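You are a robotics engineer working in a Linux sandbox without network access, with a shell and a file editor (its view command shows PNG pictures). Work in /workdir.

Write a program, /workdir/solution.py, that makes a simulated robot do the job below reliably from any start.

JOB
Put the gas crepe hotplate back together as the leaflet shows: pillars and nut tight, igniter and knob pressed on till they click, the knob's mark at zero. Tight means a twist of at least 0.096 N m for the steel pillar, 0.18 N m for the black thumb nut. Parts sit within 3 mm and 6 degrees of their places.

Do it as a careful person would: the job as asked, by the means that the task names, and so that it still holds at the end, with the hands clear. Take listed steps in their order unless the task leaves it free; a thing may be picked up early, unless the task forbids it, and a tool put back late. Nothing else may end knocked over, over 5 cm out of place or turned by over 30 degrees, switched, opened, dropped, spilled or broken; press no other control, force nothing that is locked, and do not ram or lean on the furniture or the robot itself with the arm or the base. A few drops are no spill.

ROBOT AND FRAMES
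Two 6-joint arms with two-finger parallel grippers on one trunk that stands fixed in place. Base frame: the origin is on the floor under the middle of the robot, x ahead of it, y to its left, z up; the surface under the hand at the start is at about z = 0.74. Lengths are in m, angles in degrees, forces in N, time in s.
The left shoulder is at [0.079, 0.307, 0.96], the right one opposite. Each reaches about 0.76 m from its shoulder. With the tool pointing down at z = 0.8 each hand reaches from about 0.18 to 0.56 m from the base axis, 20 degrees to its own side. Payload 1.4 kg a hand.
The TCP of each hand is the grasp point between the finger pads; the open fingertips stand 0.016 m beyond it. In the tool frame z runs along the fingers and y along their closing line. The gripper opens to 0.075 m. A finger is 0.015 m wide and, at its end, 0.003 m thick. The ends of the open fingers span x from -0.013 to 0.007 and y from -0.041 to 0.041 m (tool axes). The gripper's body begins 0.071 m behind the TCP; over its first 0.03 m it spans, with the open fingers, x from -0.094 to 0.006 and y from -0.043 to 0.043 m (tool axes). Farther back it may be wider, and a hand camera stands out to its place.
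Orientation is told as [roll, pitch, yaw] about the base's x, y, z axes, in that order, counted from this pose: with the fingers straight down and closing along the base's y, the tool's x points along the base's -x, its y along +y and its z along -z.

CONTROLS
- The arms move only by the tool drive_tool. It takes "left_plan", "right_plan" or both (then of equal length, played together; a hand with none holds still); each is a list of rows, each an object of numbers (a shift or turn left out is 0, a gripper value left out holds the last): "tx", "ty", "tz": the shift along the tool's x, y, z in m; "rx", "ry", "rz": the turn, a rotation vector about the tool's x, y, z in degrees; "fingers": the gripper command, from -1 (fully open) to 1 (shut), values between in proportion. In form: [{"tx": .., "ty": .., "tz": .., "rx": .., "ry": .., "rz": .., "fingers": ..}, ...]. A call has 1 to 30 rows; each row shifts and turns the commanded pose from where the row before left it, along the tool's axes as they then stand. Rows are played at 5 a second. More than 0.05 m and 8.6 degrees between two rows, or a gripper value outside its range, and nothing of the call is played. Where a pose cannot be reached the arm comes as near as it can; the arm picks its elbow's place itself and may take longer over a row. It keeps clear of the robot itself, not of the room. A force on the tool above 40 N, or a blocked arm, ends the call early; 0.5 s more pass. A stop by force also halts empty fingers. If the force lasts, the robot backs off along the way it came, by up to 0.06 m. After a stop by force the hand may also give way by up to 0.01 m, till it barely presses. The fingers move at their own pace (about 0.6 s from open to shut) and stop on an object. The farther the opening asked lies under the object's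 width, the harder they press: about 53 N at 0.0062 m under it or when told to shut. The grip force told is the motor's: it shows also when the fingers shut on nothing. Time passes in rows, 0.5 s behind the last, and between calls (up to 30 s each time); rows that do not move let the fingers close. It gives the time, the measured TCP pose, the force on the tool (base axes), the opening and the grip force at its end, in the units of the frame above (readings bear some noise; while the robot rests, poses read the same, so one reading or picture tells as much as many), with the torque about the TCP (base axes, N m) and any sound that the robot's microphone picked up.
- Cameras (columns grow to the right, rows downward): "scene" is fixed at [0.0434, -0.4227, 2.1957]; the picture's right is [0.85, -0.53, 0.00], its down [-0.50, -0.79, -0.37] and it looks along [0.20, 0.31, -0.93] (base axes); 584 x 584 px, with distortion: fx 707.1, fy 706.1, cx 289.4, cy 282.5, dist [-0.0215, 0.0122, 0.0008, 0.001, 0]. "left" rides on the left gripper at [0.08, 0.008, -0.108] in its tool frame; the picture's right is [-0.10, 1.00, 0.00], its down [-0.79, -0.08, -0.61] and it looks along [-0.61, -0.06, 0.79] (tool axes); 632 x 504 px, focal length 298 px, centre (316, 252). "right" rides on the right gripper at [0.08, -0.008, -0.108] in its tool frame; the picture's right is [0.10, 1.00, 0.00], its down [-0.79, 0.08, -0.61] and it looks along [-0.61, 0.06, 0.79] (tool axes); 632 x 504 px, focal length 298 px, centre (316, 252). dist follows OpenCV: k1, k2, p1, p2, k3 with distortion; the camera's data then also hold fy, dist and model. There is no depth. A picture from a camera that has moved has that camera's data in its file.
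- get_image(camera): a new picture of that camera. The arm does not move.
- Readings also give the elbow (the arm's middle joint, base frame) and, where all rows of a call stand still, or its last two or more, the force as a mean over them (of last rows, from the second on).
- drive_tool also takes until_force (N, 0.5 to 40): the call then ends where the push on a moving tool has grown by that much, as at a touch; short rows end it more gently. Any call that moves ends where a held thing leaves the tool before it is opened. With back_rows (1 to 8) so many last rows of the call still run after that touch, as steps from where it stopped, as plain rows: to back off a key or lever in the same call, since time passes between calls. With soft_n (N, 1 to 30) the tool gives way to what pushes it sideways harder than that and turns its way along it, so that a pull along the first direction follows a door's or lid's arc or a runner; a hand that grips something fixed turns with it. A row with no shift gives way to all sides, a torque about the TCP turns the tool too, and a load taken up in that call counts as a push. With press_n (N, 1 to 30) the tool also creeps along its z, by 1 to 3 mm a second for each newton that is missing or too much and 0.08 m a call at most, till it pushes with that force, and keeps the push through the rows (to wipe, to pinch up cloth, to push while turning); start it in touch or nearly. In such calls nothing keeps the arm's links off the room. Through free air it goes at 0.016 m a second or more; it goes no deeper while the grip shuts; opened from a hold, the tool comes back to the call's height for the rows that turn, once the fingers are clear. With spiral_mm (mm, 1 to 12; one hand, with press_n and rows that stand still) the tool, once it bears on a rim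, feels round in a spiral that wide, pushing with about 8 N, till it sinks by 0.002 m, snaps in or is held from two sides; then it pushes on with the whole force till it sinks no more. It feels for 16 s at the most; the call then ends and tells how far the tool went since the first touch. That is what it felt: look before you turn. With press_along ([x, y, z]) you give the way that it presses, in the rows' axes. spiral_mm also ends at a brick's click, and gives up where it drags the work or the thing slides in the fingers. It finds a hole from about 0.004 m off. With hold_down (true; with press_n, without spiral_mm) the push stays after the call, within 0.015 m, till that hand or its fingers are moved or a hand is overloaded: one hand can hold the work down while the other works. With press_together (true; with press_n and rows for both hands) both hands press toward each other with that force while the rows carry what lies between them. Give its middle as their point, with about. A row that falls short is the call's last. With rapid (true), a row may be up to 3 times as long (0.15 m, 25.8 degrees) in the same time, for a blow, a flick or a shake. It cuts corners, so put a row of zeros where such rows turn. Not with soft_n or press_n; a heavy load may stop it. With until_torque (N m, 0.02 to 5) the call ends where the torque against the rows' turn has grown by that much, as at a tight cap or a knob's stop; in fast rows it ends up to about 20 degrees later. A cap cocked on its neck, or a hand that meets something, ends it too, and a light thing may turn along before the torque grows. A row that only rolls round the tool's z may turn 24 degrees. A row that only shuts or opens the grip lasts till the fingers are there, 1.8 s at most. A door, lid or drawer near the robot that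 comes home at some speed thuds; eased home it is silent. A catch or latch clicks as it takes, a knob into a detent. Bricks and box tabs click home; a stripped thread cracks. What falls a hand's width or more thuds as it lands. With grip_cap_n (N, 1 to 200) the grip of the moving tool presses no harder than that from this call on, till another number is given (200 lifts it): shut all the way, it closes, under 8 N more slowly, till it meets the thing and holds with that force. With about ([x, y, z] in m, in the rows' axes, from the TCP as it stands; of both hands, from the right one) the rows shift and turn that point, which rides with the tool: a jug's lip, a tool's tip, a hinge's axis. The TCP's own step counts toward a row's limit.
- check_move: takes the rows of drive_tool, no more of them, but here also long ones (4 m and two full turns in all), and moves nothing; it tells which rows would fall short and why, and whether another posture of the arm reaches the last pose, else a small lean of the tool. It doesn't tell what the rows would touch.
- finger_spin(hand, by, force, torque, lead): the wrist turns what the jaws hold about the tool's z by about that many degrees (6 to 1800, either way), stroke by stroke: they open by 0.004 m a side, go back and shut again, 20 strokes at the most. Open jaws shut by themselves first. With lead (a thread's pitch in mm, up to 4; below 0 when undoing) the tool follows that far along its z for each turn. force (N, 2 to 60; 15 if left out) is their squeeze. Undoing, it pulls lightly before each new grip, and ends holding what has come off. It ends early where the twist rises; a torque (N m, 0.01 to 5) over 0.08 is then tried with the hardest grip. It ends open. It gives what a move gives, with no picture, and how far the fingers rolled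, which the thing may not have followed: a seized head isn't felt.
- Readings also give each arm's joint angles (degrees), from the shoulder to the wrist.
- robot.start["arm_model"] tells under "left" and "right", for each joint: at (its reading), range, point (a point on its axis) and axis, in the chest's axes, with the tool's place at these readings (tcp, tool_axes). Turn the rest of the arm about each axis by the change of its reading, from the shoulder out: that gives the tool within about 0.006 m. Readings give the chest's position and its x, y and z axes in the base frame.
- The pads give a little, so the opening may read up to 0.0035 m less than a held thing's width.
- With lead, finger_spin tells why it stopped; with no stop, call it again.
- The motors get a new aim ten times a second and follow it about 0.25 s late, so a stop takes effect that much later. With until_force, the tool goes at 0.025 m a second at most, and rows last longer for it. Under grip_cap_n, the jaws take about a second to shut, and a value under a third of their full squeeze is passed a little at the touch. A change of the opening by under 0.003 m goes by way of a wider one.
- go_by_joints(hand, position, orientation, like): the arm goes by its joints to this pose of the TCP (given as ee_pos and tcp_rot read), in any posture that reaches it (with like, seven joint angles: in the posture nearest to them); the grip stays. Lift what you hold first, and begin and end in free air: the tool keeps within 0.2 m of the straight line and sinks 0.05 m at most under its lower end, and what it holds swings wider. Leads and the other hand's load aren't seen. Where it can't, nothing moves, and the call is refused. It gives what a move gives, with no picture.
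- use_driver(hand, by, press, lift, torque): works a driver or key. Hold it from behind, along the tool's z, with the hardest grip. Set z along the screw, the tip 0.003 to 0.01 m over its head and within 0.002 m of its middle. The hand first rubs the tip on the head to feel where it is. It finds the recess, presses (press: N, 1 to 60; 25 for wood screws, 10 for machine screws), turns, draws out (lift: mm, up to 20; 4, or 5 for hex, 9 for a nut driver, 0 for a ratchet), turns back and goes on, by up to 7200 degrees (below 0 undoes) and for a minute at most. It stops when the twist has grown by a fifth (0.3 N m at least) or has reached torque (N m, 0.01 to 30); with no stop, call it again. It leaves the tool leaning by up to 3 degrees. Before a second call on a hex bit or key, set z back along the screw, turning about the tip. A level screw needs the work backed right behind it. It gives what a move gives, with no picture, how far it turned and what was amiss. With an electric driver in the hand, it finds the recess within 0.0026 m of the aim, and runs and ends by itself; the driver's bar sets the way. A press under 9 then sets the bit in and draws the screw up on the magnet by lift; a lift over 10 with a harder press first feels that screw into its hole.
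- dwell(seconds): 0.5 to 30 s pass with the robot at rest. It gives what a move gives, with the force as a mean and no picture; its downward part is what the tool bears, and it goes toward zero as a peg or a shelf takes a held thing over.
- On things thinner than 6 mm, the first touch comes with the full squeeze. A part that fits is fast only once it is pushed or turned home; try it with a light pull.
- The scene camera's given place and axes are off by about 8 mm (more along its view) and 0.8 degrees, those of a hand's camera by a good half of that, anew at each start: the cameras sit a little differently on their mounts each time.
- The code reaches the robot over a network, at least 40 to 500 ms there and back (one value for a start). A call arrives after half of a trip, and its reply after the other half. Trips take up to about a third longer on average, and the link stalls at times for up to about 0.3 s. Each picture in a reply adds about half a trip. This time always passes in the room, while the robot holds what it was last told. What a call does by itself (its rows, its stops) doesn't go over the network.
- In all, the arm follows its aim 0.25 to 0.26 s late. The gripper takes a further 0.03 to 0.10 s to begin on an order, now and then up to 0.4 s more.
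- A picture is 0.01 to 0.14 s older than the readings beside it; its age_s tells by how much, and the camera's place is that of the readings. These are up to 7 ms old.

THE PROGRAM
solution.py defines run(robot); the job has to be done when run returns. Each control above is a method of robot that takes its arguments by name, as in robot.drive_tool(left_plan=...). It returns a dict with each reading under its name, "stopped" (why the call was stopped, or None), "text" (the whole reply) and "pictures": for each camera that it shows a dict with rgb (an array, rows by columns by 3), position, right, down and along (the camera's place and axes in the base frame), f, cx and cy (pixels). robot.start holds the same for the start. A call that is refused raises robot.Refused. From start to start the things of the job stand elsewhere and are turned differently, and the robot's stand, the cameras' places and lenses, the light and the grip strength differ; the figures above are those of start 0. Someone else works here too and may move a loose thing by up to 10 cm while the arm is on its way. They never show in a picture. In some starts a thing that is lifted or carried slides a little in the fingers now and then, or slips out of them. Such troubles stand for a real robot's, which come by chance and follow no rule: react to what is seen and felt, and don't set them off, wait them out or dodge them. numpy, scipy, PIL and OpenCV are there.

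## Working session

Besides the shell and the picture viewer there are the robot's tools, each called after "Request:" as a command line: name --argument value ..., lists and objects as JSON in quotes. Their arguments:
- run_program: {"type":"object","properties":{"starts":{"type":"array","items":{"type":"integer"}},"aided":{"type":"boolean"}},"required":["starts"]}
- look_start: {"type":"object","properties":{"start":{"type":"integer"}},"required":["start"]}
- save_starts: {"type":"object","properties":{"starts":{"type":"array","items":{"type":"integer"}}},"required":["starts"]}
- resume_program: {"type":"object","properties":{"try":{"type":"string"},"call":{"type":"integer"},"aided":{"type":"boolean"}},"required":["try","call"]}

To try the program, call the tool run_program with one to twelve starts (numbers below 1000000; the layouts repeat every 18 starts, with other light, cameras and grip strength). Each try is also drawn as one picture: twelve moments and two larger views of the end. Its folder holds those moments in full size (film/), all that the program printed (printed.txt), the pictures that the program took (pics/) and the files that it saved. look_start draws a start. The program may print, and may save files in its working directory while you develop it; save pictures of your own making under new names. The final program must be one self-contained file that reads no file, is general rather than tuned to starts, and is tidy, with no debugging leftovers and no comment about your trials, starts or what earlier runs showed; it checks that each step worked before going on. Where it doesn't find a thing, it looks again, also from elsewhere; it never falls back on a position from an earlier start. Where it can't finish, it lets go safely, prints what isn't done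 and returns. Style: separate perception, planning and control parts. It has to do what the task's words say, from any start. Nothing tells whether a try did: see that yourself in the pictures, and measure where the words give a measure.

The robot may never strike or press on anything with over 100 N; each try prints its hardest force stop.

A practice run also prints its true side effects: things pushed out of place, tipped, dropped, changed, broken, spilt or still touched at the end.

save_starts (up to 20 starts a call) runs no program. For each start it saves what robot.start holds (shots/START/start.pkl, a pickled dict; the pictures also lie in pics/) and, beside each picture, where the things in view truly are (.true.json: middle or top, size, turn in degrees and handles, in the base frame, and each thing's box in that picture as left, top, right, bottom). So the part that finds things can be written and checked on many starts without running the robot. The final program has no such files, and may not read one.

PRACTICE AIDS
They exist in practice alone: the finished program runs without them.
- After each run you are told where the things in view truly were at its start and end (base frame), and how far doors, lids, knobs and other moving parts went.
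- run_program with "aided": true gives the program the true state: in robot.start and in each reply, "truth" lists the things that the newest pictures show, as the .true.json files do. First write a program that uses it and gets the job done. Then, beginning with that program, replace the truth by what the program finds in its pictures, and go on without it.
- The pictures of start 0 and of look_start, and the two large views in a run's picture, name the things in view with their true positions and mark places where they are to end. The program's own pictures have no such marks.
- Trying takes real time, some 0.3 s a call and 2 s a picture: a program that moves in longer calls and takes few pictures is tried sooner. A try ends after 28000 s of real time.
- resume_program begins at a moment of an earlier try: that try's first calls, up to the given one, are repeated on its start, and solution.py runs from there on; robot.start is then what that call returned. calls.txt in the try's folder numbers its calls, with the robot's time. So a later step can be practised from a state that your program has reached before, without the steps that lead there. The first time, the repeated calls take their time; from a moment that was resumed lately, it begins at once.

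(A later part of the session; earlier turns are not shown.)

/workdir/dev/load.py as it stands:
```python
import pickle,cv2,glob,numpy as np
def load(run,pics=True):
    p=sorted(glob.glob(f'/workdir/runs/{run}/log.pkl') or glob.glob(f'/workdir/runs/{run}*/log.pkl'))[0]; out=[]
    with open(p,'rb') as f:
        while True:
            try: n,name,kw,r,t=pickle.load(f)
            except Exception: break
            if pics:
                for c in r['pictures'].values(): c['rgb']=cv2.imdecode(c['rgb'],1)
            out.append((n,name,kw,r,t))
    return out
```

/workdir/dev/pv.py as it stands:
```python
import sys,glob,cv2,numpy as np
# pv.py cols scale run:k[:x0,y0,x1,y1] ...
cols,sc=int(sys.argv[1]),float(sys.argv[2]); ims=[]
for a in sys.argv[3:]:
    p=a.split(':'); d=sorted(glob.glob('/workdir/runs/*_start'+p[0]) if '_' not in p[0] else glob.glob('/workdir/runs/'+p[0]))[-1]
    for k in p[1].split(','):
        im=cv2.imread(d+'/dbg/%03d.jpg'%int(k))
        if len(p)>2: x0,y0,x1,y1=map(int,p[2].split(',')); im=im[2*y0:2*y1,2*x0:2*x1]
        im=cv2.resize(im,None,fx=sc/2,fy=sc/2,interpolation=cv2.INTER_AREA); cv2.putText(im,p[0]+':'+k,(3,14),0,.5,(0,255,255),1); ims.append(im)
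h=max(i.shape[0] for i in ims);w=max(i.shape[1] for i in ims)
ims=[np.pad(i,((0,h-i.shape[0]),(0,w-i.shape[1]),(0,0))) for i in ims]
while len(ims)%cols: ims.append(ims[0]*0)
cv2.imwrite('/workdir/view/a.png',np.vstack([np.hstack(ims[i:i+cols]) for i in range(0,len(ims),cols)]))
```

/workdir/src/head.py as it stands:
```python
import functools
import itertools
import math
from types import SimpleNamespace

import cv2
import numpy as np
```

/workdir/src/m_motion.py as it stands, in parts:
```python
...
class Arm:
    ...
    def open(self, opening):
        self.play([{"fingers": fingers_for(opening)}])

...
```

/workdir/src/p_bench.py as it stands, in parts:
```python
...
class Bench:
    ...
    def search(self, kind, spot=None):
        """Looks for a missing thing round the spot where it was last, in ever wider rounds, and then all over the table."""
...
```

```bash
cd /workdir/dev; cat common.py notes.py; python3 - <<'E'
from load import *
L=load('021_start141',False)
for n,name,kw,r,t in L:
    if n==549 and name=='get_image':
        print([x for x in r['truth'] if 'cap' in x['name']][0]); print([x for x in r['truth'] if 'body' in x['name']]); print(r.keys()); break
E
ls ../runs | tr '\n' ' '; sed -n '/^class View/,/^class Outline/p' ../src/b_vision.py; grep -n "def hidden_by" -A14 ../src/*.py; grep -n "def cover_gripper" -A16 ../src/*.py
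```

```text
import sys,glob
for _f in ['head.py']+sorted(x.split('/')[-1] for x in glob.glob('/workdir/src/[a-y]_*.py')):
    exec(compile(open('/workdir/src/'+_f).read(),'/workdir/src/'+_f,'exec'))
from load import load
np.set_printoptions(precision=4,suppress=True,linewidth=170)
def views(run):
    V=[];w={'left':.075,'right':.075}
    for n,name,kw,r,t in load(run):
        for h in HANDS: w[h]=r.get(h+'_width',w[h])
        if name!='get_image' or kw['camera']=='scene': continue
        h=kw['camera']; v=View(r['pictures'][h],h,w[h]); v.n=n; v.truth=r.get('truth'); V.append(v)
    return V
def draw(v,items,s=2,box=None):
    im=cv2.resize(v.rgb.astype(np.uint8),None,fx=s,fy=s,interpolation=cv2.INTER_CUBIC)
    for uv,col in items:
        for u in np.reshape(uv,(-1,2)):
            if np.abs(u).max()<3000: cv2.circle(im,tuple(np.rint(((u+.5)*s-.5)*8).astype(int)),8,col,-1,cv2.LINE_AA,3)
    if box is not None: im=im[int(box[1]*s):int(box[3]*s),int(box[0]*s):int(box[2]*s)]
    return im
def tile(ims,cols,path='/workdir/view/a.png'):
    h=max(i.shape[0] for i in ims);w=max(i.shape[1] for i in ims)
    ims=[np.pad(i,((0,h-i.shape[0]),(0,w-i.shape[1]),(0,0))) for i in ims]
    while len(ims)%cols: ims.append(ims[0]*0)
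    cv2.imwrite(path,np.vstack([np.hstack(ims[i:i+cols]) for i in range(0,len(ims),cols)])[...,::-1])
def ortho_img(v,pose,x0,x1,y0,y1,z,res=.00025):
    """top view: rows = +x downward, cols = +y"""
    X,Y=np.meshgrid(np.arange(x0,x1,res),np.arange(y0,y1,res),indexing='ij')
    return cv2.remap(v.rgb,np.float32(v.project(pose.apply(np.stack([X,Y,0*X+z],-1)))),None,1)
def plot(curves,xr,yr,size=200):
    im=np.full((size,size,3),255,np.uint8); f=lambda x,y:np.c_[(np.array(x)-xr[0])/(xr[1]-xr[0])*size,(yr[1]-np.array(y))/(yr[1]-yr[0])*size].astype(np.int32)
    cv2.rectangle(im,(0,0),(size-1,size-1),(0,0,0))
    for x,y,c in curves: cv2.polylines(im,[f(x,y)],False,c,1,cv2.LINE_AA)
    return im
def calibrated(run,hands=('left',),count=5):
    V=views(run); C=Calibration(); first=True
    for h in hands:
        W=[v for v in V if v.hand==h][:count]; C.learn_mount(W)
        if first: C.put_body(Pose(find_red_box(W[0],C.table)+[.145,0,0]),15,6); first=False
        for v in W: C.place_view(v); C.sight_body(v); C.solve(True)
    return C
def find_red_box(v,t): return max(red_patches(v,t),key=lambda p:-abs(p[1]))
def dbg(*a,**k): print(*[np.round(np.array(x,float),2).tolist() if isinstance(x,list) else x for x in a])
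from common import *
KN={k.name:k for k in set(INVENTORY)}
def notes(run,want):
    """(tag,k,view,thing) of the fits that a try logged"""
    pics={};w={'left':.075,'right':.075};last=None
    for n,name,kw,r,t in load(run,False):
        for h in HANDS: w[h]=r.get(h+'_width',w[h])
        if name=='get_image': last=(kw['camera'],r['pictures'][kw['camera']],w[kw['camera']])
        if name=='note' and kw.get('things') and want(kw['tag'],kw['things'][0][0]):
            h,p,op=last; p=dict(p); p['rgb']=cv2.imdecode(p['rgb'],1); v=View(p,h,op)
            v.camera,v.mount=Pose(*kw['camera']),Pose(*kw['mount']); cover_gripper(v,v.mount)
            t=kw['things'][0]; yield kw['tag'],kw['k'],v,Thing(KN[t[0]],Pose(t[1],t[2]))
{'name': 'brass flame cap', 'centre': [0.363, -0.154, 0.748], 'size': [0.026, 0.026, 0.017], 'yaw': 37.0, 'tilt': 0, 'foot_top_z': [0.74, 0.757]}
[{'name': 'hotplate body', 'centre': [0.536, 0.021, 0.787], 'size': [0.232, 0.32, 0.094], 'yaw': -87.0, 'tilt': 0, 'foot_top_z': [0.74, 0.834]}]
dict_keys(['stopped', 'text', 'taken', 'truth', 'pictures'])
002_start1 003_start0 004_start0 005_start0 005_start7 006_start0 007_start0 008_start0 008_start1 008_start3 008_start5 009_start0 010_start0 011_start0 012_start0 013_start0 015_start36 015_start38 015_start39 015_start41 015_start43 015_start44 015_start45 015_start48 015_start49 015_start50 015_start51 015_start52 016_start55 016_start58 016_start60 016_start64 016_start65 016_start71 017_start73 017_start76 017_start83 018_start100 018_start101 018_start107 018_start90 018_start91 018_start94 018_start95 018_start96 019_start108 019_start110 019_start111 019_start113 019_start114 019_start115 019_start116 019_start117 019_start121 019_start122 019_start123 019_start124 020_start125 020_start126 021_start127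 021_start128 021_start129 021_start131 021_start132 021_start133 021_start134 021_start135 021_start139 021_start140 021_start141 021_start144 class View:
    """One hand-camera picture with the joint readings at which it was taken."""

    def __init__(self, picture, hand, opening):
        self.hand, self.opening = hand, opening
        self.rgb = np.asarray(picture["rgb"], np.uint8)
        self.height, self.width = self.rgb.shape[:2]
        self.f, self.centre = float(picture["f"]), np.array([picture["cx"], picture["cy"]], float) - 0.5
        axes = nearest_rotation(np.array([picture["right"], picture["down"], picture["along"]], float).T)
        self.camera = Pose(picture["position"], axes)
        self.q = inverse(hand, self.camera @ MOUNT[hand].inv())
        self.clear = np.ones((self.height, self.width), np.uint8)

    @functools.lru_cache(maxsize=7)
    def channels(self, width):
        """The picture's channels, blurred to suit edges that are sought within so many pixels."""
        image = cv2.transform(np.float32(self.rgb), CHANNELS)
        return cv2.GaussianBlur(image, (0, 0), 0.7 if width <= 1.5 else math.hypot(0.7, width / 3))

    def pixels(self, points):
        """Pixels of points given in the camera's axes."""
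        return points[..., :2] / np.maximum(points[..., 2:], 0.01) * self.f + self.centre

    def project(self, points):
        return self.pixels((np.asarray(points, float) - self.camera.p) @ self.camera.R)

    def rays(self, uv):
        xy = (np.asarray(uv, float) - self.centre) / self.f
        return np.concatenate([xy, np.ones_like(xy[..., :1])], -1) @ self.camera.R.T

    def on_level(self, uv, z):
        """Where the rays through these pixels meet the level plane at height z."""
        d = self.rays(uv)
        return self.camera.p + d * ((z - self.camera.p[2]) / np.minimum(d[..., 2:], -1e-3))

    def shows(self, uv):
        u, v = np.rint(uv[..., 0]).astype(int), np.rint(uv[..., 1]).astype(int)
        inside = (u > 1) & (v > 1) & (u < self.width - 2) & (v < self.height - 2)
        return inside & (self.clear[np.clip(v, 0, self.height - 1), np.clip(u, 0, self.width - 1)] > 0)

    def sample(self, uv, width=1):
        flat = np.ascontiguousarray(uv, np.float32).reshape(-1, 2)
        count = len(flat)
        flat = np.pad(flat, ((0, -count % 1024 if count else 1024), (0, 0))).reshape(-1, 1024, 2)
        values = cv2.remap(self.channels(max(width, 1.5)), flat, None, cv2.INTER_LINEAR, borderMode=cv2.BORDER_REPLICATE)
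        return values.reshape(-1, 3)[:count].reshape(*uv.shape[:-1], 3)

    def cover(self, points, margin=2):
        """Marks the hull of these points (camera axes) as hidden."""
        hull = cv2.convexHull(np.rint(np.clip(self.pixels(points), -3000, 3000)).astype(np.int32))
        cv2.fillConvexPoly(self.clear, hull, 0)
        cv2.polylines(self.clear, [hull], True, 0, 2 * margin + 1)


class Outline:
../src/e_parts.py:60:def hidden_by(solids, points, eye):
../src/e_parts.py-61-    """Which points lie behind these solids, seen from the eye."""
../src/e_parts.py-62-    along = points + unit(eye - points) * np.r_[0.0015, 0.003, np.arange(0.005, 0.13, 0.004)][:, None, None]
../src/e_parts.py-63-    return np.any([(solid.distance(along) < -0.0004).any(0) for solid in solids], 0)
../src/e_parts.py-64-
../src/e_parts.py-65-
../src/e_parts.py-66-def millimetres(*pairs):
../src/e_parts.py-67-    return [(r / 1000, z / 1000) for r, z in pairs]
../src/e_parts.py-68-
../src/e_parts.py-69-
../src/e_parts.py-70-class Kind:
../src/e_parts.py-71-    """A kind of thing. Its frame stands in the middle of its foot, z along its axis.
../src/e_parts.py-72-
../src/e_parts.py-73-    Repeat is the turn after which it looks the same, or 0 if it is round."""
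../src/e_parts.py-74-
../src/c_shapes.py:34:def cover_gripper(view, mount, margin=3):
../src/c_shapes.py-35-    to_camera = mount.inv()
../src/c_shapes.py-36-    for s in (-1, 1):
../src/c_shapes.py-37-        y = view.opening / 2
../src/c_shapes.py-38-        tip = [(0.003, 0, 0.02), (0.003, 0.004, 0.02), (-0.012, 0, 0.016)]
../src/c_shapes.py-39-        waist = [(0.007, 0.0075, -0.013), (0.007, 0, -0.013), (-0.033, 0, -0.013)]
../src/c_shapes.py-40-        root = [(0.009, 0.022, -0.053), (0.011, 0.023, -0.075), (0.011, 0, -0.075), (-0.07, 0, -0.07)]
../src/c_shapes.py-41-        for piece in (tip + waist, waist + root):
../src/c_shapes.py-42-            view.cover(to_camera.apply([(x, s * (y + d), z) for x, d, z in piece]), margin)
../src/c_shapes.py-43-    view.cover(to_camera.apply(list(itertools.product((0.013, -0.09), (-0.066, 0.066), (-0.066, -0.12)))), margin)
../src/c_shapes.py-44-
../src/c_shapes.py-45-
../src/c_shapes.py-46-def cover_deck(view):
../src/c_shapes.py-47-    seen = view.camera.inv().apply(DECK_GRID)
../src/c_shapes.py-48-    if (seen[:, 2] > 0.04).any():
../src/c_shapes.py-49-        view.cover(seen[seen[:, 2] > 0.04])
../src/c_shapes.py-50-
```

```bash
cd /workdir; sed -n '1,195p' src/e_parts.py | grep -v '^$'
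```

```text
# ======================================================================================
# Perception: the parts' shapes and their places on the body
# ======================================================================================
def corner_distance(*gaps):
    """Signed distance to a solid, from the signed gaps along its perpendicular directions."""
    return np.sqrt(sum(np.maximum(gap, 0) ** 2 for gap in gaps)) + np.minimum(np.maximum.reduce(gaps), 0)
class Drum:
    """An upright cylinder, or a tube if it has a bore."""
    def __init__(self, radius, low, high, centre=(0.0, 0.0), bore=None):
        self.radius, self.low, self.high, self.centre, self.bore = radius, low, high, np.array(centre[:2]), bore
        self.extent = length(self.centre) + radius
        self.corners = np.array([bearing(a) * radius + [*self.centre, z] for a in range(0, 360, 15) for z in (low, high)])
    def distance(self, points):
        r = np.hypot(points[..., 0] - self.centre[0], points[..., 1] - self.centre[1])
        across = r - self.radius if self.bore is None else np.maximum(r - self.radius, self.bore - r)
        return corner_distance(across, np.maximum(self.low - points[..., 2], points[..., 2] - self.high))
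class Block:
    """A box between two corners, turned about the frame's origin."""
    def __init__(self, first, second, R=np.eye(3)):
        self.middle, self.half, self.R = np.add(first, second) / 2, np.abs(np.subtract(first, second)) / 2, R
        self.corners = np.array(list(itertools.product(*zip(first, second)))) @ R.T
        self.high, self.extent = self.corners[:, 2].max(), np.linalg.norm(self.corners[:, :2], axis=1).max()
    def distance(self, points):
        return corner_distance(*np.moveaxis(np.abs(points @ self.R - self.middle) - self.half, -1, 0))
def lathe_outline(profile, eye, style, spacing, face=None):
    """Silhouette of a convex turned shape; with a face style, also the near edge of its end face."""
    toward, away = heading(eye), length(eye[:2])
    corners = [(0.0, profile[0][1]), *profile, (0.0, profile[-1][1])]
    halves, parts = [], []
    def arc(radius, z, first, last, edge):
        count = round(math.radians(abs(last - first)) * radius / spacing)
        return circle(radius, z, edge, count, toward + first, toward + last)
    for (r0, z0), (r1, z1) in zip(corners, corners[1:]):
        cosine = (r0 * (z1 - z0) - (r0 - r1) * (eye[2] - z0)) / max((z1 - z0) * away, 1e-12)
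        halves.append(math.degrees(math.acos(min(1.0, max(-1.0, cosine)))))
        if abs(cosine) < 1:
            count = round(min(math.hypot(r1 - r0, z1 - z0) / spacing, 12))
            parts += [segment(n * r0 + UP * z0, n * r1 + UP * z1, n * (z1 - z0) + UP * (r0 - r1), style, count)
                      for n in (bearing(toward - halves[-1]), bearing(toward + halves[-1]))]
    for (radius, z), below, above in zip(profile, halves, halves[1:]):
        parts += [arc(radius, z, below, above, style), arc(radius, z, -above, -below, style)]
    if face is not None and halves[-1] == 180:
        parts.append(arc(*profile[-1], -min(halves[-2], 80), min(halves[-2], 80), face))
    return joined(parts)
def hidden_by(solids, points, eye):
    """Which points lie behind these solids, seen from the eye."""
    along = points + unit(eye - points) * np.r_[0.0015, 0.003, np.arange(0.005, 0.13, 0.004)][:, None, None]
    return np.any([(solid.distance(along) < -0.0004).any(0) for solid in solids], 0)
def millimetres(*pairs):
    return [(r / 1000, z / 1000) for r, z in pairs]
class Kind:
    """A kind of thing. Its frame stands in the middle of its foot, z along its axis.
    Repeat is the turn after which it looks the same, or 0 if it is round."""
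    def __init__(self, name, solids, repeat=0, **facts):
        self.name, self.solids, self.repeat = name, solids, repeat
        self.radius, self.height = max(s.extent for s in solids), max(s.high for s in solids)
        self.__dict__.update(facts)
class Turned(Kind):
    """A small round part, given by its profile."""
    def __init__(self, name, profile, paint, style, face=None, extra=(), **facts):
        self.profile, self.style, self.face = millimetres(*profile), style, face
        self.body_height = self.profile[-1][1]
        super().__init__(name, [Drum(max(r for r, _ in self.profile), 0.0, self.body_height), *extra],
                         paint=paint, level=self.body_height - 0.003, **facts)
    def outline(self, eye):
        return lathe_outline(self.profile, eye, self.style, self.radius / 5, self.face)
def shield_outline(eye):
    toward = heading(eye)
    parts = [circle(0.080, 0.0175, BLUE_EDGE, 40, toward + 75, toward + 285), circle(0.0068, 0.003, BLUE_HOLE, 12),
             circle(0.0795, 0.0175, ANY_EDGE, 20, toward - 60, toward + 60), circle(0.077, 0.0036, ANY_EDGE, 16, toward + 130, toward + 230)]
    if length(eye[:2]) > 0.08 + 0.25 * eye[2]:
        parts.append(circle(0.076, 0.0005, BLUE_EDGE, 16, toward - 45, toward + 45))
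    return joined(parts)
NOZZLE_CIRCLE, HUB_RADIUS, HUB_TOP, BOSS_TOP, SPIGOT_TOP = 0.059, 0.018, 0.018, 0.012, 0.021
NOZZLES = [bearing(a) * NOZZLE_CIRCLE for a in range(0, 360, 60)]
def burner_outline(eye):
    parts = [circle(HUB_RADIUS, HUB_TOP, ANY_EDGE, 24), polygon([n[:2] * 0.115 for n in NOZZLES], HUB_TOP, DARK_EDGE, 2)]
    for nozzle in NOZZLES:
        spoke = Pose(nozzle, rot_z(heading(nozzle)))
        seen_from = spoke.inv().apply(eye)
        parts.append(lathe_outline([(0.012, 0.0), (0.012, BOSS_TOP)], seen_from, HUE_EDGE, 0.005, ANY_EDGE).moved(spoke))
        parts.append(circle(0.0053, SPIGOT_TOP, ANY_EDGE, 6).moved(spoke))
        for y in (-0.0058, 0.0058):
            z = 0.001 if seen_from[1] / y > 1 else 0.0095
            parts.append(segment((-0.038, y, z), (-0.014, y, z), (0, y, 0), HUE_EDGE, 4).moved(spoke))
    outline = joined(parts)
    return outline.where(~hidden_by(BURNER.solids, outline.points, eye))
PLATE_RADIUS, PLATE_TOP, HANDLE_LEG = 0.1202, 0.009, 0.0217
HANDLES = [Pose(R=rot_z(turn)) @ Pose([0.0, 0.1218, 0.0408], rot_x(-10.5)) for turn in (0, 180)]
def handles_outline(eye):
    rods = [((-0.015, 0, 0), (0.015, 0, 0))] + [((x, 0, -0.006), (x, 0, -0.03)) for x in (-HANDLE_LEG, HANDLE_LEG)]
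    return joined([rod(eye, *handle.apply(ends), 0.0027, ANY_EDGE, 6) for handle in HANDLES for ends in rods])
def plate_outline(eye):
    return lathe_outline([(PLATE_RADIUS, 0.0), (PLATE_RADIUS, PLATE_TOP)], eye, DARK_EDGE, 0.007) + handles_outline(eye)
BOARD_TOP = 0.012
def board_outline(eye):
    return polygon([(-0.028, -0.1), (0.028, -0.1), (0.028, 0.1), (-0.028, 0.1)], BOARD_TOP, ANY_EDGE, 14)
def leaflet_outline(eye):
    sides = [segment((0.003, y, 0.005), (0.04, y, 0.073), (0, y, 0), GREY_EDGE, 10) for y in (-0.209, 0.209)]
    return joined([segment((-0.002, -0.2, 0.0), (-0.002, 0.2, 0.0), (-1, 0, 0), GREY_EDGE, 40), *sides])
def mark_outline(eye):
    return polygon([(0.0021, -0.002), (0.0159, -0.002), (0.0159, 0.002), (0.0021, 0.002)], 0.0223, BRIGHT_EDGE, 7).where(
        np.r_[0:7, 14:21, 24])
def knob_outline(eye):
    return Turned.outline(KNOB, eye) + mark_outline(eye)
def ends_outline(kind, eye):
    """What tells the two ends of a long part apart: the taper of its top and the hole in its foot."""
    outline = lathe_outline(kind.profile, eye, ANY_EDGE, 0.001)
    outline = outline.where(np.abs(outline.points[:, 2] - kind.body_height / 2) > kind.body_height / 2 - 0.0045)
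    if -eye[2] > 0.3 * length(eye):
        outline += circle(0.0033, 0.0, ANY_EDGE, 20)
    return outline + flanks(eye, 0.0009, 0.053, 0.059, ANY_EDGE, 8) if kind is IGNITER else outline
def igniter_outline(eye):
    return Turned.outline(IGNITER, eye) + flanks(eye, 0.0009, 0.054, 0.059, ANY_EDGE, 2)
PILLAR = Turned("steel pillar", [(8.2, 0), (8.8, 1), (8.85, 64), (7, 68)], "white", ANY_EDGE, GREY_EDGE)
IGNITER = Turned("white igniter", [(8, 0), (8, 48), (4.5, 52)], "white", ANY_EDGE, extra=[Drum(0.001, 0.052, 0.059)],
                 outline=igniter_outline)
SLEEVE = Turned("copper sleeve", [(12, 0), (12.4, 1), (12.4, 19), (11.5, 20)], "copper", RED_EDGE)
NUT = Turned("black thumb nut", [(10.3, 0), (13.4, 5.8), (13.5, 16)], "glossy black", DARK_EDGE)
CAP = Turned("brass flame cap", [(12.6, 0.7), (12.75, 13.4), (11.1, 15.8)], "brass", BRASS_EDGE, BRIGHT_EDGE)
KNOB = Turned("gas knob", [(17.8, 0), (16.7, 20.7), (15.5, 22)], "glossy black", DARK_EDGE, repeat=360, outline=knob_outline)
POST = Turned("centre post", [(6, 0), (6, 40)], "brass", BRASS_EDGE)
SHIELD = Kind("blue drip shield", [Drum(0.08, 0.0, 0.018, bore=0.078), Drum(0.078, 0.0, 0.002)],
              paint="blue", level=0.001, outline=shield_outline)
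BURNER = Kind("star burner", [Drum(HUB_RADIUS, 0.0, HUB_TOP)]
              + [Block((-0.05, -0.0058, 0.001), (0.05, 0.0058, 0.0098), rot_z(yaw)) for yaw in (0, 60, 120)]
              + [Drum(0.012, 0.0, BOSS_TOP, n) for n in NOZZLES] + [Drum(0.0057, 0.0, SPIGOT_TOP, n) for n in NOZZLES],
              repeat=60, paint="grey", level=0.008, outline=burner_outline)
PLATE = Kind("baking plate", [Drum(PLATE_RADIUS, 0.0, PLATE_TOP)]
             + [Block((-0.025, 0.112, 0.0), (0.025, 0.126, 0.044), rot_z(yaw)) for yaw in (0, 180)],
             repeat=180, paint="black", level=0.006, outline=plate_outline)
BOARD = Kind("peg board", [Block((-0.028, -0.1, 0.0), (0.028, 0.1, BOARD_TOP)), Block((-0.004, -0.08, 0.0), (0.004, 0.08, 0.021))],
             repeat=180, paint="beech", level=0.011, outline=board_outline)
LEAFLET = Kind("leaflet", [Block((0.0, -0.21, 0.0), (0.012, 0.21, 0.3), rot_y(29))],
               repeat=360, paint="grey", level=0.003, outline=leaflet_outline)
BODY = Kind("hotplate body", [Drum(PAN_RADIUS, 0.0, PAN_RIM, bore=PAN_WALL), Drum(PAN_RADIUS, 0.0, PAN_FLOOR),
                              Drum(0.006, PAN_FLOOR, HEX_TOP), Drum(0.003, HEX_TOP, POST_TOP),
                              Block((-BOX_FRONT, -BOX_HALF_WIDTH, 0.0), (-0.11, BOX_HALF_WIDTH, BOX_TOP)),
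                              Drum(0.0035, BOX_TOP, SPINDLE_TOP, SPINDLE)]
            + [Drum(0.004, PAN_FLOOR, PIN_TOP, bearing(a) * STUD_CIRCLE) for a in (*STUD_HEADINGS, PIN_HEADING)], repeat=360)
```

```bash
cd /workdir; cat > dev/y1.py <<'E'
# in-hand error at the first aim, and slides, by kind and lean
import re,glob,numpy as np,collections
rows=[]
for f in sorted(glob.glob('/workdir/runs/0[12][0-9]_*/trace.txt')):
    run=f.split('/')[-2]
    if run<'018': continue
    cur=None
    for l in open(f):
        m=re.search(r'== (.*?) (left|right) (True|False) +cost (\S+) lean (\d+)/(\d+)',l)
        if m: cur=dict(run=run,kind=m[1].split()[-1],lean=int(m[6]),l0=int(m[5]),n=0); continue
        if not cur: continue
        if 'in hand' in l: last=l
        m=re.search(r'sight True drift \[(.*?)\] part \[(.*?)\] tru \[(.*?)\] T(\d+)',l)
        if m and cur['n']==0:
            cur['n']=1; e=np.array(m[3].split(),float); rows.append((cur['kind'],cur['lean'],np.hypot(*e[:2]),e[2],'SLID' in last,run,l.split()[0],last.strip()))
for lo,hi in((0,25),(25,40),(40,48),(48,80)):
    for k in ('pillar','igniter','shield','sleeve','burner','nut','cap'):
        R=[r for r in rows if r[0]==k and lo<=r[1]<hi]
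        if R: print(lo,hi,k,len(R),np.round(np.percentile([r[2] for r in R],[50,80,100]),1))
for r in rows:
    if r[4] or abs(r[3])>4: print(r[5][4:],r[0],r[1],'err %.1f %.1f'%r[2:4],re.sub(' +',' ',r[7])[:90])
E
python3 dev/y1.py
```

```text
0 25 pillar 29 [1.3 2.2 3.3]
0 25 igniter 12 [1.5 2.2 3.7]
0 25 shield 14 [1.1 2.5 3.6]
0 25 sleeve 5 [1.5 1.9 1.9]
0 25 burner 3 [1.8 2.6 3. ]
0 25 nut 3 [0.7 0.7 0.7]
0 25 cap 38 [1.2 1.8 4.1]
25 40 pillar 6 [2.2 6.6 7.2]
25 40 igniter 1 [1.5 1.5 1.5]
25 40 shield 2 [2.7 3.2 3.6]
25 40 sleeve 3 [2.7 3.3 3.8]
25 40 burner 7 [1.1 1.2 2.1]
25 40 nut 1 [1.7 1.7 1.7]
25 40 cap 17 [ 1.1  2.3 58.8]
40 48 pillar 4 [ 1.7  6.1 11.3]
40 48 shield 1 [7.6 7.6 7.6]
40 48 sleeve 3 [2.4 4.2 5.4]
40 48 burner 1 [0.8 0.8 0.8]
40 48 nut 2 [3.5 4.3 4.8]
40 48 cap 3 [1.9 2.1 2.2]
48 80 pillar 6 [2.3 4.8 8.2]
48 80 igniter 3 [0.6 1.6 2.2]
48 80 sleeve 1 [1.3 1.3 1.3]
48 80 burner 2 [0.7 0.7 0.7]
48 80 nut 5 [3.8 4.1 4.3]
48 80 cap 6 [2.4 3.1 7. ]
start113 burner 20 err 3.0 -6.3 701 1883s in hand 0.38|0.38/220 [-0.2 0.1 0.1 0.2 0.1 -0.1] #40
start113 cap 30 err 1.3 -0.6 863 2415s in hand 0.48|0.80/31 [-1.7 -0.5 2.2 -2.9 -5.1 -1. ] SLID #62
start121 pillar 37 err 7.2 -2.1 172 527s in hand 0.23|0.86/38 [-1.6 0.3 -5.1 -0.8 9.8 -2. ] SLID #4
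start121 igniter 20 err 1.0 0.0 389 1210s in hand 0.75|0.90/35 [-1.5 -0.2 1.4 -0.5 1.7 0.1] SLID #29
start121 cap 0 err 1.2 1.4 870 2594s in hand 0.79|0.92/29 [-0.8 0.2 1.7 0.1 -1.7 0. ] SLID #108
start127 sleeve 37 err 2.7 -0.3 365 992s in hand 0.05|0.96/25 [-1.4 -0.4 -2. 0.6 -1.4 0. ] SLID #34
start127 nut 50 err 4.1 -1.1 442 1160s in hand 0.55|1.00/21 [ 0.9 0.1 0. 0. -0.1 0. ] SLID #49
start127 cap 0 err 1.0 1.5 787 1855s in hand 0.65|0.90/29 [-1.3 -0.1 2.2 0.7 -0.5 0. ] SLID #81
start128 pillar 44 err 0.7 -0.1 223 548s in hand 0.51|0.87/38 [ 4.2 -0.2 -0.1 0.3 0.1 -1.5] SLID #19
start128 igniter 65 err 2.2 0.7 389 996s in hand 0.77|0.99/45 [ 2.3 -0.1 0.5 0.2 0. -0.1] SLID #43
start128 nut 44 err 2.1 0.3 540 1344s in hand 0.59|0.92/26 [ 3.4 0.7 -1.9 1.7 3.1 -1.3] SLID #69
start128 cap 54 err 1.5 0.1 668 1771s in hand 0.56|0.73/33 [ 0.8 -0.6 0.9 -0.1 -5.9 -0.1] SLID #77
start128 cap 54 err 3.0 -1.9 847 2126s in hand 0.45|0.74/31 [ 0.1 0.1 0.9 0.4 -4.6 0. ] SLID #91
start128 cap 50 err 0.6 -0.9 873 2182s in hand 0.47|0.69/29 [ 0.3 -0.4 -0.8 -0.1 -3.9 -0. ] SLID #101
start128 cap 50 err 3.1 -0.7 1159 2700s in hand 0.61|0.74/33 [ 0.4 -0.7 0. -0.7 -0.2 0.2] SLID #121
start129 pillar 44 err 11.3 18.8 86 187s in hand 0.33|0.33/45 [ 0. -1.2 0.1 -0.9 -0. -0.2] #8
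start131 nut 20 err 0.6 -3.2 567 1394s in hand 0.68|0.86/22 [ 2.7 -0.2 -3.6 -3.6 -6.1 0.1] SLID #78
start131 cap 38 err 58.8 32.8 756 1932s in hand 0.06|0.21/34 [ -0.6 -0.4 -13.2 0.4 -5.7 -2.2] SLID #126
start132 nut 50 err 1.1 0.5 329 924s in hand 0.29|0.90/20 [ 0. 0.3 2.5 -0. -0.8 0.1] SLID #46
start132 cap 44 err 2.2 -0.1 386 1155s in hand 0.40|0.70/30 [ 0.6 0.2 0.7 0.4 -3.8 -0. ] SLID #52
start132 cap 20 err 1.2 -1.4 427 1243s in hand 0.67|0.90/31 [ 0.6 -0.3 -3.2 -0.4 -0.9 -0. ] SLID #68
start132 cap 37 err 2.6 -0.6 471 1338s in hand 0.44|0.67/33 [ 0.5 0.1 0.8 0.3 -4.9 0. ] SLID #84
start132 cap 30 err 2.3 0.7 500 1405s in hand 0.46|0.64/34 [ 0.3 -0.2 0.6 -0.1 -3.5 0.1] SLID #92
start133 shield 8 err 2.2 -0.4 478 1249s in hand 0.24|0.52/73 [-2.4 0.3 -2.7 -0.3 1.8 1.1] SLID #60
start133 cap 30 err 0.1 -0.2 690 1822s in hand 0.71|0.85/32 [-1.3 -0.2 1.4 -1.4 -1.8 6.4] SLID #97
start133 cap 44 err 1.1 0.5 735 1920s in hand 0.34|0.78/32 [-2.9 0.8 2.2 0.6 0.8 -1.2] SLID #113
start133 cap 0 err 2.5 3.0 760 1977s in hand 0.77|0.91/27 [ 0. 0.4 2.4 1.5 -13.7 -4. ] SLID #121
start133 cap 30 err 1.4 1.2 837 2170s in hand 0.49|0.74/33 [-0.8 0.1 0. 0.3 -5.7 0. ] SLID #132
start134 pillar 70 err 8.2 1.6 300 755s in hand 0.55|0.71/42 [ 8.5 -0.8 1.9 0.1 -3.9 1.4] SLID #29
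start135 pillar 60 err 2.4 -0.1 188 535s in hand 0.64|0.77/35 [ 1.9 -0.3 -0.2 -0. 0.6 -0.1] SLID #20
start135 sleeve 0 err 0.9 0.7 312 876s in hand 0.50|0.96/18 [-1.5 -0.1 2.7 -0. 1.7 -0. ] SLID #39
start135 cap 0 err 1.4 3.3 541 1493s in hand 0.54|0.86/29 [-1.2 -0.2 2.1 -0.6 2.8 0. ] SLID #86
start135 cap 0 err 2.4 1.6 563 1541s in hand 0.72|0.88/28 [-0.8 -0.1 2. -0.3 -1.7 -0. ] SLID #94
start135 cap 0 err 1.0 1.9 584 1588s in hand 0.81|0.98/30 [-0.7 -0.2 2. -0.3 -1.3 0. ] SLID #102
start139 pillar 37 err 6.6 -2.8 93 247s in hand 0.38|0.82/36 [-9.4 0.5 1.6 0.3 9. 0. ] SLID #5
start139 igniter 20 err 3.7 -1.0 285 861s in hand 0.81|0.94/37 [-3.6 -0.2 3.3 -0.2 4.5 0. ] SLID #29
start139 sleeve 10 err 1.9 2.1 379 1078s in hand 0.55|0.95/17 [-1.4 0.3 2.5 -0. 2.3 0. ] SLID #43
start140 cap 10 err 1.3 -0.1 419 1263s in hand 0.72|0.87/29 [-0.3 -0.3 0.8 0.3 -2.3 -0.1] SLID #61
start140 cap 54 err 7.0 -0.7 469 1375s in hand 0.55|0.89/19 [-7. -0.2 1.2 0.8 -0.4 -1.4] SLID #77
start140 cap 0 err 1.8 2.1 631 1796s in hand 0.44|0.63/30 [-1. 0. 3.3 0.4 -6.3 -0. ] SLID #101
start140 cap 30 err 2.3 -1.2 708 1991s in hand 0.34|0.53/35 [-1. -0.3 0.2 0.2 -2.8 0.1] SLID #112
start140 cap 0 err 3.0 2.8 745 2078s in hand 0.62|0.84/31 [ 1.9 0.4 -2.5 0.7 -0.7 -0. ] SLID #121
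start140 cap 0 err 4.1 4.0 770 2134s in hand 0.17|0.56/24 [ 3.7 1.4 12.1 5.3 -4.7 2. ] SLID #129
start141 pillar 44 err 2.7 -0.8 86 200s in hand 0.71|0.90/38 [ 1.3 -0.5 -1. -1.7 -0.3 -1.7] SLID #8
start141 sleeve 50 err 1.3 -0.6 356 992s in hand 0.02|1.00/18 [ 2.8 -0.6 4.2 -0.1 0.1 -0.2] SLID #52
start141 nut 54 err 3.8 -0.7 418 1137s in hand 0.10|0.91/22 [-0.3 -0.6 2.5 -1.3 1.4 -0. ] SLID #64
start141 cap 30 err 1.0 -0.3 703 1950s in hand 0.44|0.70/32 [ 0.2 -0.6 1.2 -3.6 -8. -1.2] SLID #118
start144 pillar 60 err 2.2 -0.3 183 529s in hand 0.54|0.70/35 [ 1.8 0.1 -0.1 -0.2 0.1 0.1] SLID #20
start144 sleeve 44 err 5.4 -1.6 359 968s in hand 0.77|1.00/26 [-1.2 0.3 0.8 0.4 -1.6 0.1] SLID #47
start144 cap 10 err 0.4 0.9 490 1356s in hand 0.73|0.88/25 [-0.6 -0. 2. 0.8 -2.8 0. ] SLID #66
start144 cap 10 err 1.7 0.7 511 1399s in hand 0.63|0.83/30 [-1. 0.1 1.7 0.1 -2.2 -0. ] SLID #74
start144 cap 10 err 1.0 1.8 572 1526s in hand 0.67|0.81/25 [-0.4 0. 1.9 -0.4 -2.2 -0. ] SLID #98
```

```bash
cd /workdir; python3 dev/pv.py 8 1.55 141:51,52,63,64:250,170,380,300 132:45,46:250,170,380,300 127:33,34:250,170,380,300 128:68,69:250,170,380,300 140:128,129:250,170,380,300 133:120,121:250,170,380,300 135:85,86:250,170,380,300 139:4,5:250,130,380,320 128:18,19:250,130,380,320 141:7,8:250,130,380,320 139:28,29:250,130,380,320
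```

```text
(no output)
```

View /workdir/view/a.png

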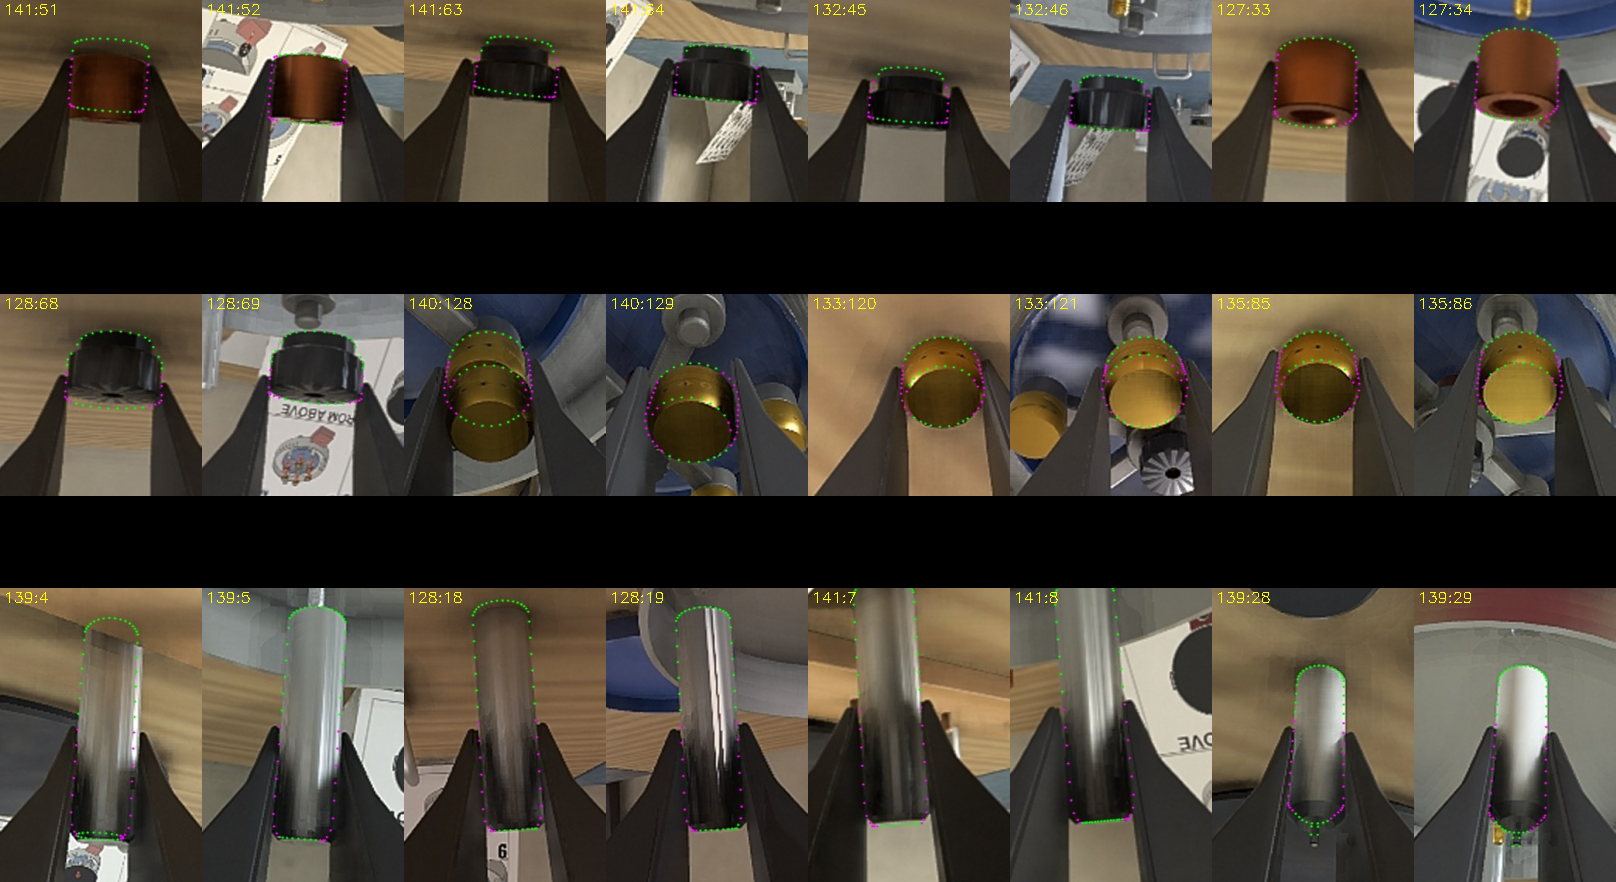

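```bash
cd /workdir; cp -r src /tmp/src_021; sed -n '/^class Pose/,/^def forward/p' src/a_kin.py | grep -vE '^$' | head -60; sed -n '/^    def reversed/,$p' src/e_parts.py; grep -n "fit_thing\|seek_thing\|fit_edges" src/*.py | cut -c1-150 | grep -v "^src/d_calib"
```

```text
class Pose:
    """A rigid transform: position p and axes R."""
    def __init__(self, p=(0.0, 0.0, 0.0), R=None):
        self.p = np.array(p, float)
        self.R = np.eye(3) if R is None else np.array(R, float)
    def __matmul__(self, other):
        return Pose(self.p + self.R @ other.p, self.R @ other.R)
    def inv(self):
        return Pose(-self.R.T @ self.p, self.R.T)
    def apply(self, points):
        return np.asarray(points, float) @ self.R.T + self.p
    def shifted(self, by):
        return Pose(self.p + by, self.R)
    def raised(self, by):
        return Pose(self.p + UP * by, self.R)
    def turned(self, R, about):
        return Pose(about + R @ (self.p - about), R @ self.R)
    def nudged(self, x):
        """Shifted by x[:3] (mm) and turned by x[3:] (degrees), both in the parent's axes."""
        return Pose(self.p + np.asarray(x[:3]) / 1000, rot_vec(x[3:6]) @ self.R)
    def minus(self, other):
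        """The nudge that leads from other to this pose."""
        return np.r_[(self.p - other.p) * 1000, vec_of(self.R @ other.R.T)]
    def blend(self, other, t):
        return self.nudged(other.minus(self) * t)
    @property
    def yaw(self):
        return heading(self.R[:, 0])
    @property
    def tilt(self):
        return angle_between(self.R[:, 2], UP)
def arm_base(hand):
    return np.array([0.06, 0.3 * SIDE[hand], 0.96])
def nearest_hand(point):
    return "left" if point[1] > 0 else "right"
def forward(hand, q):
    def reversed(self):
        """The same thing end for end."""
        return Thing(self.kind, self.pose @ Pose(UP * self.kind.body_height, rot_x(180)))


# Where the parts sit, in the body's frame.
SEATS = {PILLAR: [Pose(bearing(a) * STUD_CIRCLE + UP * PAN_FLOOR) for a in STUD_HEADINGS],
         IGNITER: [Pose(bearing(PIN_HEADING) * STUD_CIRCLE + UP * PAN_FLOOR)],
         SHIELD: [Pose(UP * PAN_FLOOR)], SLEEVE: [Pose(UP * 0.0435)], BURNER: [Pose(UP * 0.0635, rot_z(30))], NUT: [Pose(UP * 0.082)],
         CAP: [Pose(bearing(a) * NOZZLE_CIRCLE + UP * 0.0755) for a in (30, -30, 90, -90, 150, -150)],
         PLATE: [Pose(UP * 0.101)], KNOB: [Pose([*SPINDLE, BOX_TOP], rot_z(180))]}
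src/b_vision.py:205:def fit_edges(sights, x, mean, spread, reaches, noise=0.6):
src/f_find.py:60:def fit_thing(thing, views, spread, reaches=(5, 3, 2), others=(), pivot=None):
src/f_find.py:75:    x, _, agree, count = fit_edges(sights, np.zeros(6), 0, spread, reaches)
src/f_find.py:79:def seek_thing(thing, view, spread, others=(), pivot=None):
src/f_find.py:80:    """As fit_thing in one view, for a thing that may be far off: it also starts from the best of many guesses."""
src/f_find.py:86:    fits = [fit_thing(Thing(thing.kind, pose), [view], spread, (9, 5, 3, 2), others, pivot)
src/f_find.py:119:            pose = fit_thing(guess, [view], (1.5, 1.5, 1.5, 1, 1, 1), (3, 2), others)[0].pose
src/f_find.py:128:    thing = fit_thing(thing, views, LYING, (9, 5, 3, 2), others)[0]
src/f_find.py:129:    guesses = [fit_thing(end, views, LYING, (5, 3, 2), others)[0] for end in (thing, thing.reversed())]
src/f_find.py:252:                seed = turn_thing(fit_thing(seed, views, STANDING, (14, 9, 5) if kind is PLATE else (5, 3))[0], views)
src/f_find.py:255:            thing, share, _ = max((fit_thing(end, views, LYING if lying else STANDING, reaches) for end in ends), key=lambda fit: fi
src/q_hand.py:51:        still = fit_thing(before, [view], RESTING * play, (5, 3, 2), others, pivot)
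src/q_hand.py:52:        moved = seek_thing(before, view, spread * play, others, pivot)
src/q_hand.py:77:        fitted, share, count = fit_thing(thing, [view], spread, reaches, self.bench.neighbours(thing))
src/q_hand.py:195:        fitted, share, count = fit_thing(burner, [view], (1, 1, 0.2, 0.3, 0.3, 2), (5, 3, 2), self.bench.neighbours(burner))
src/q_hand.py:310:                fitted, share, count = seek_thing(thing, view, np.array(spread), bench.neighbours(thing))
```

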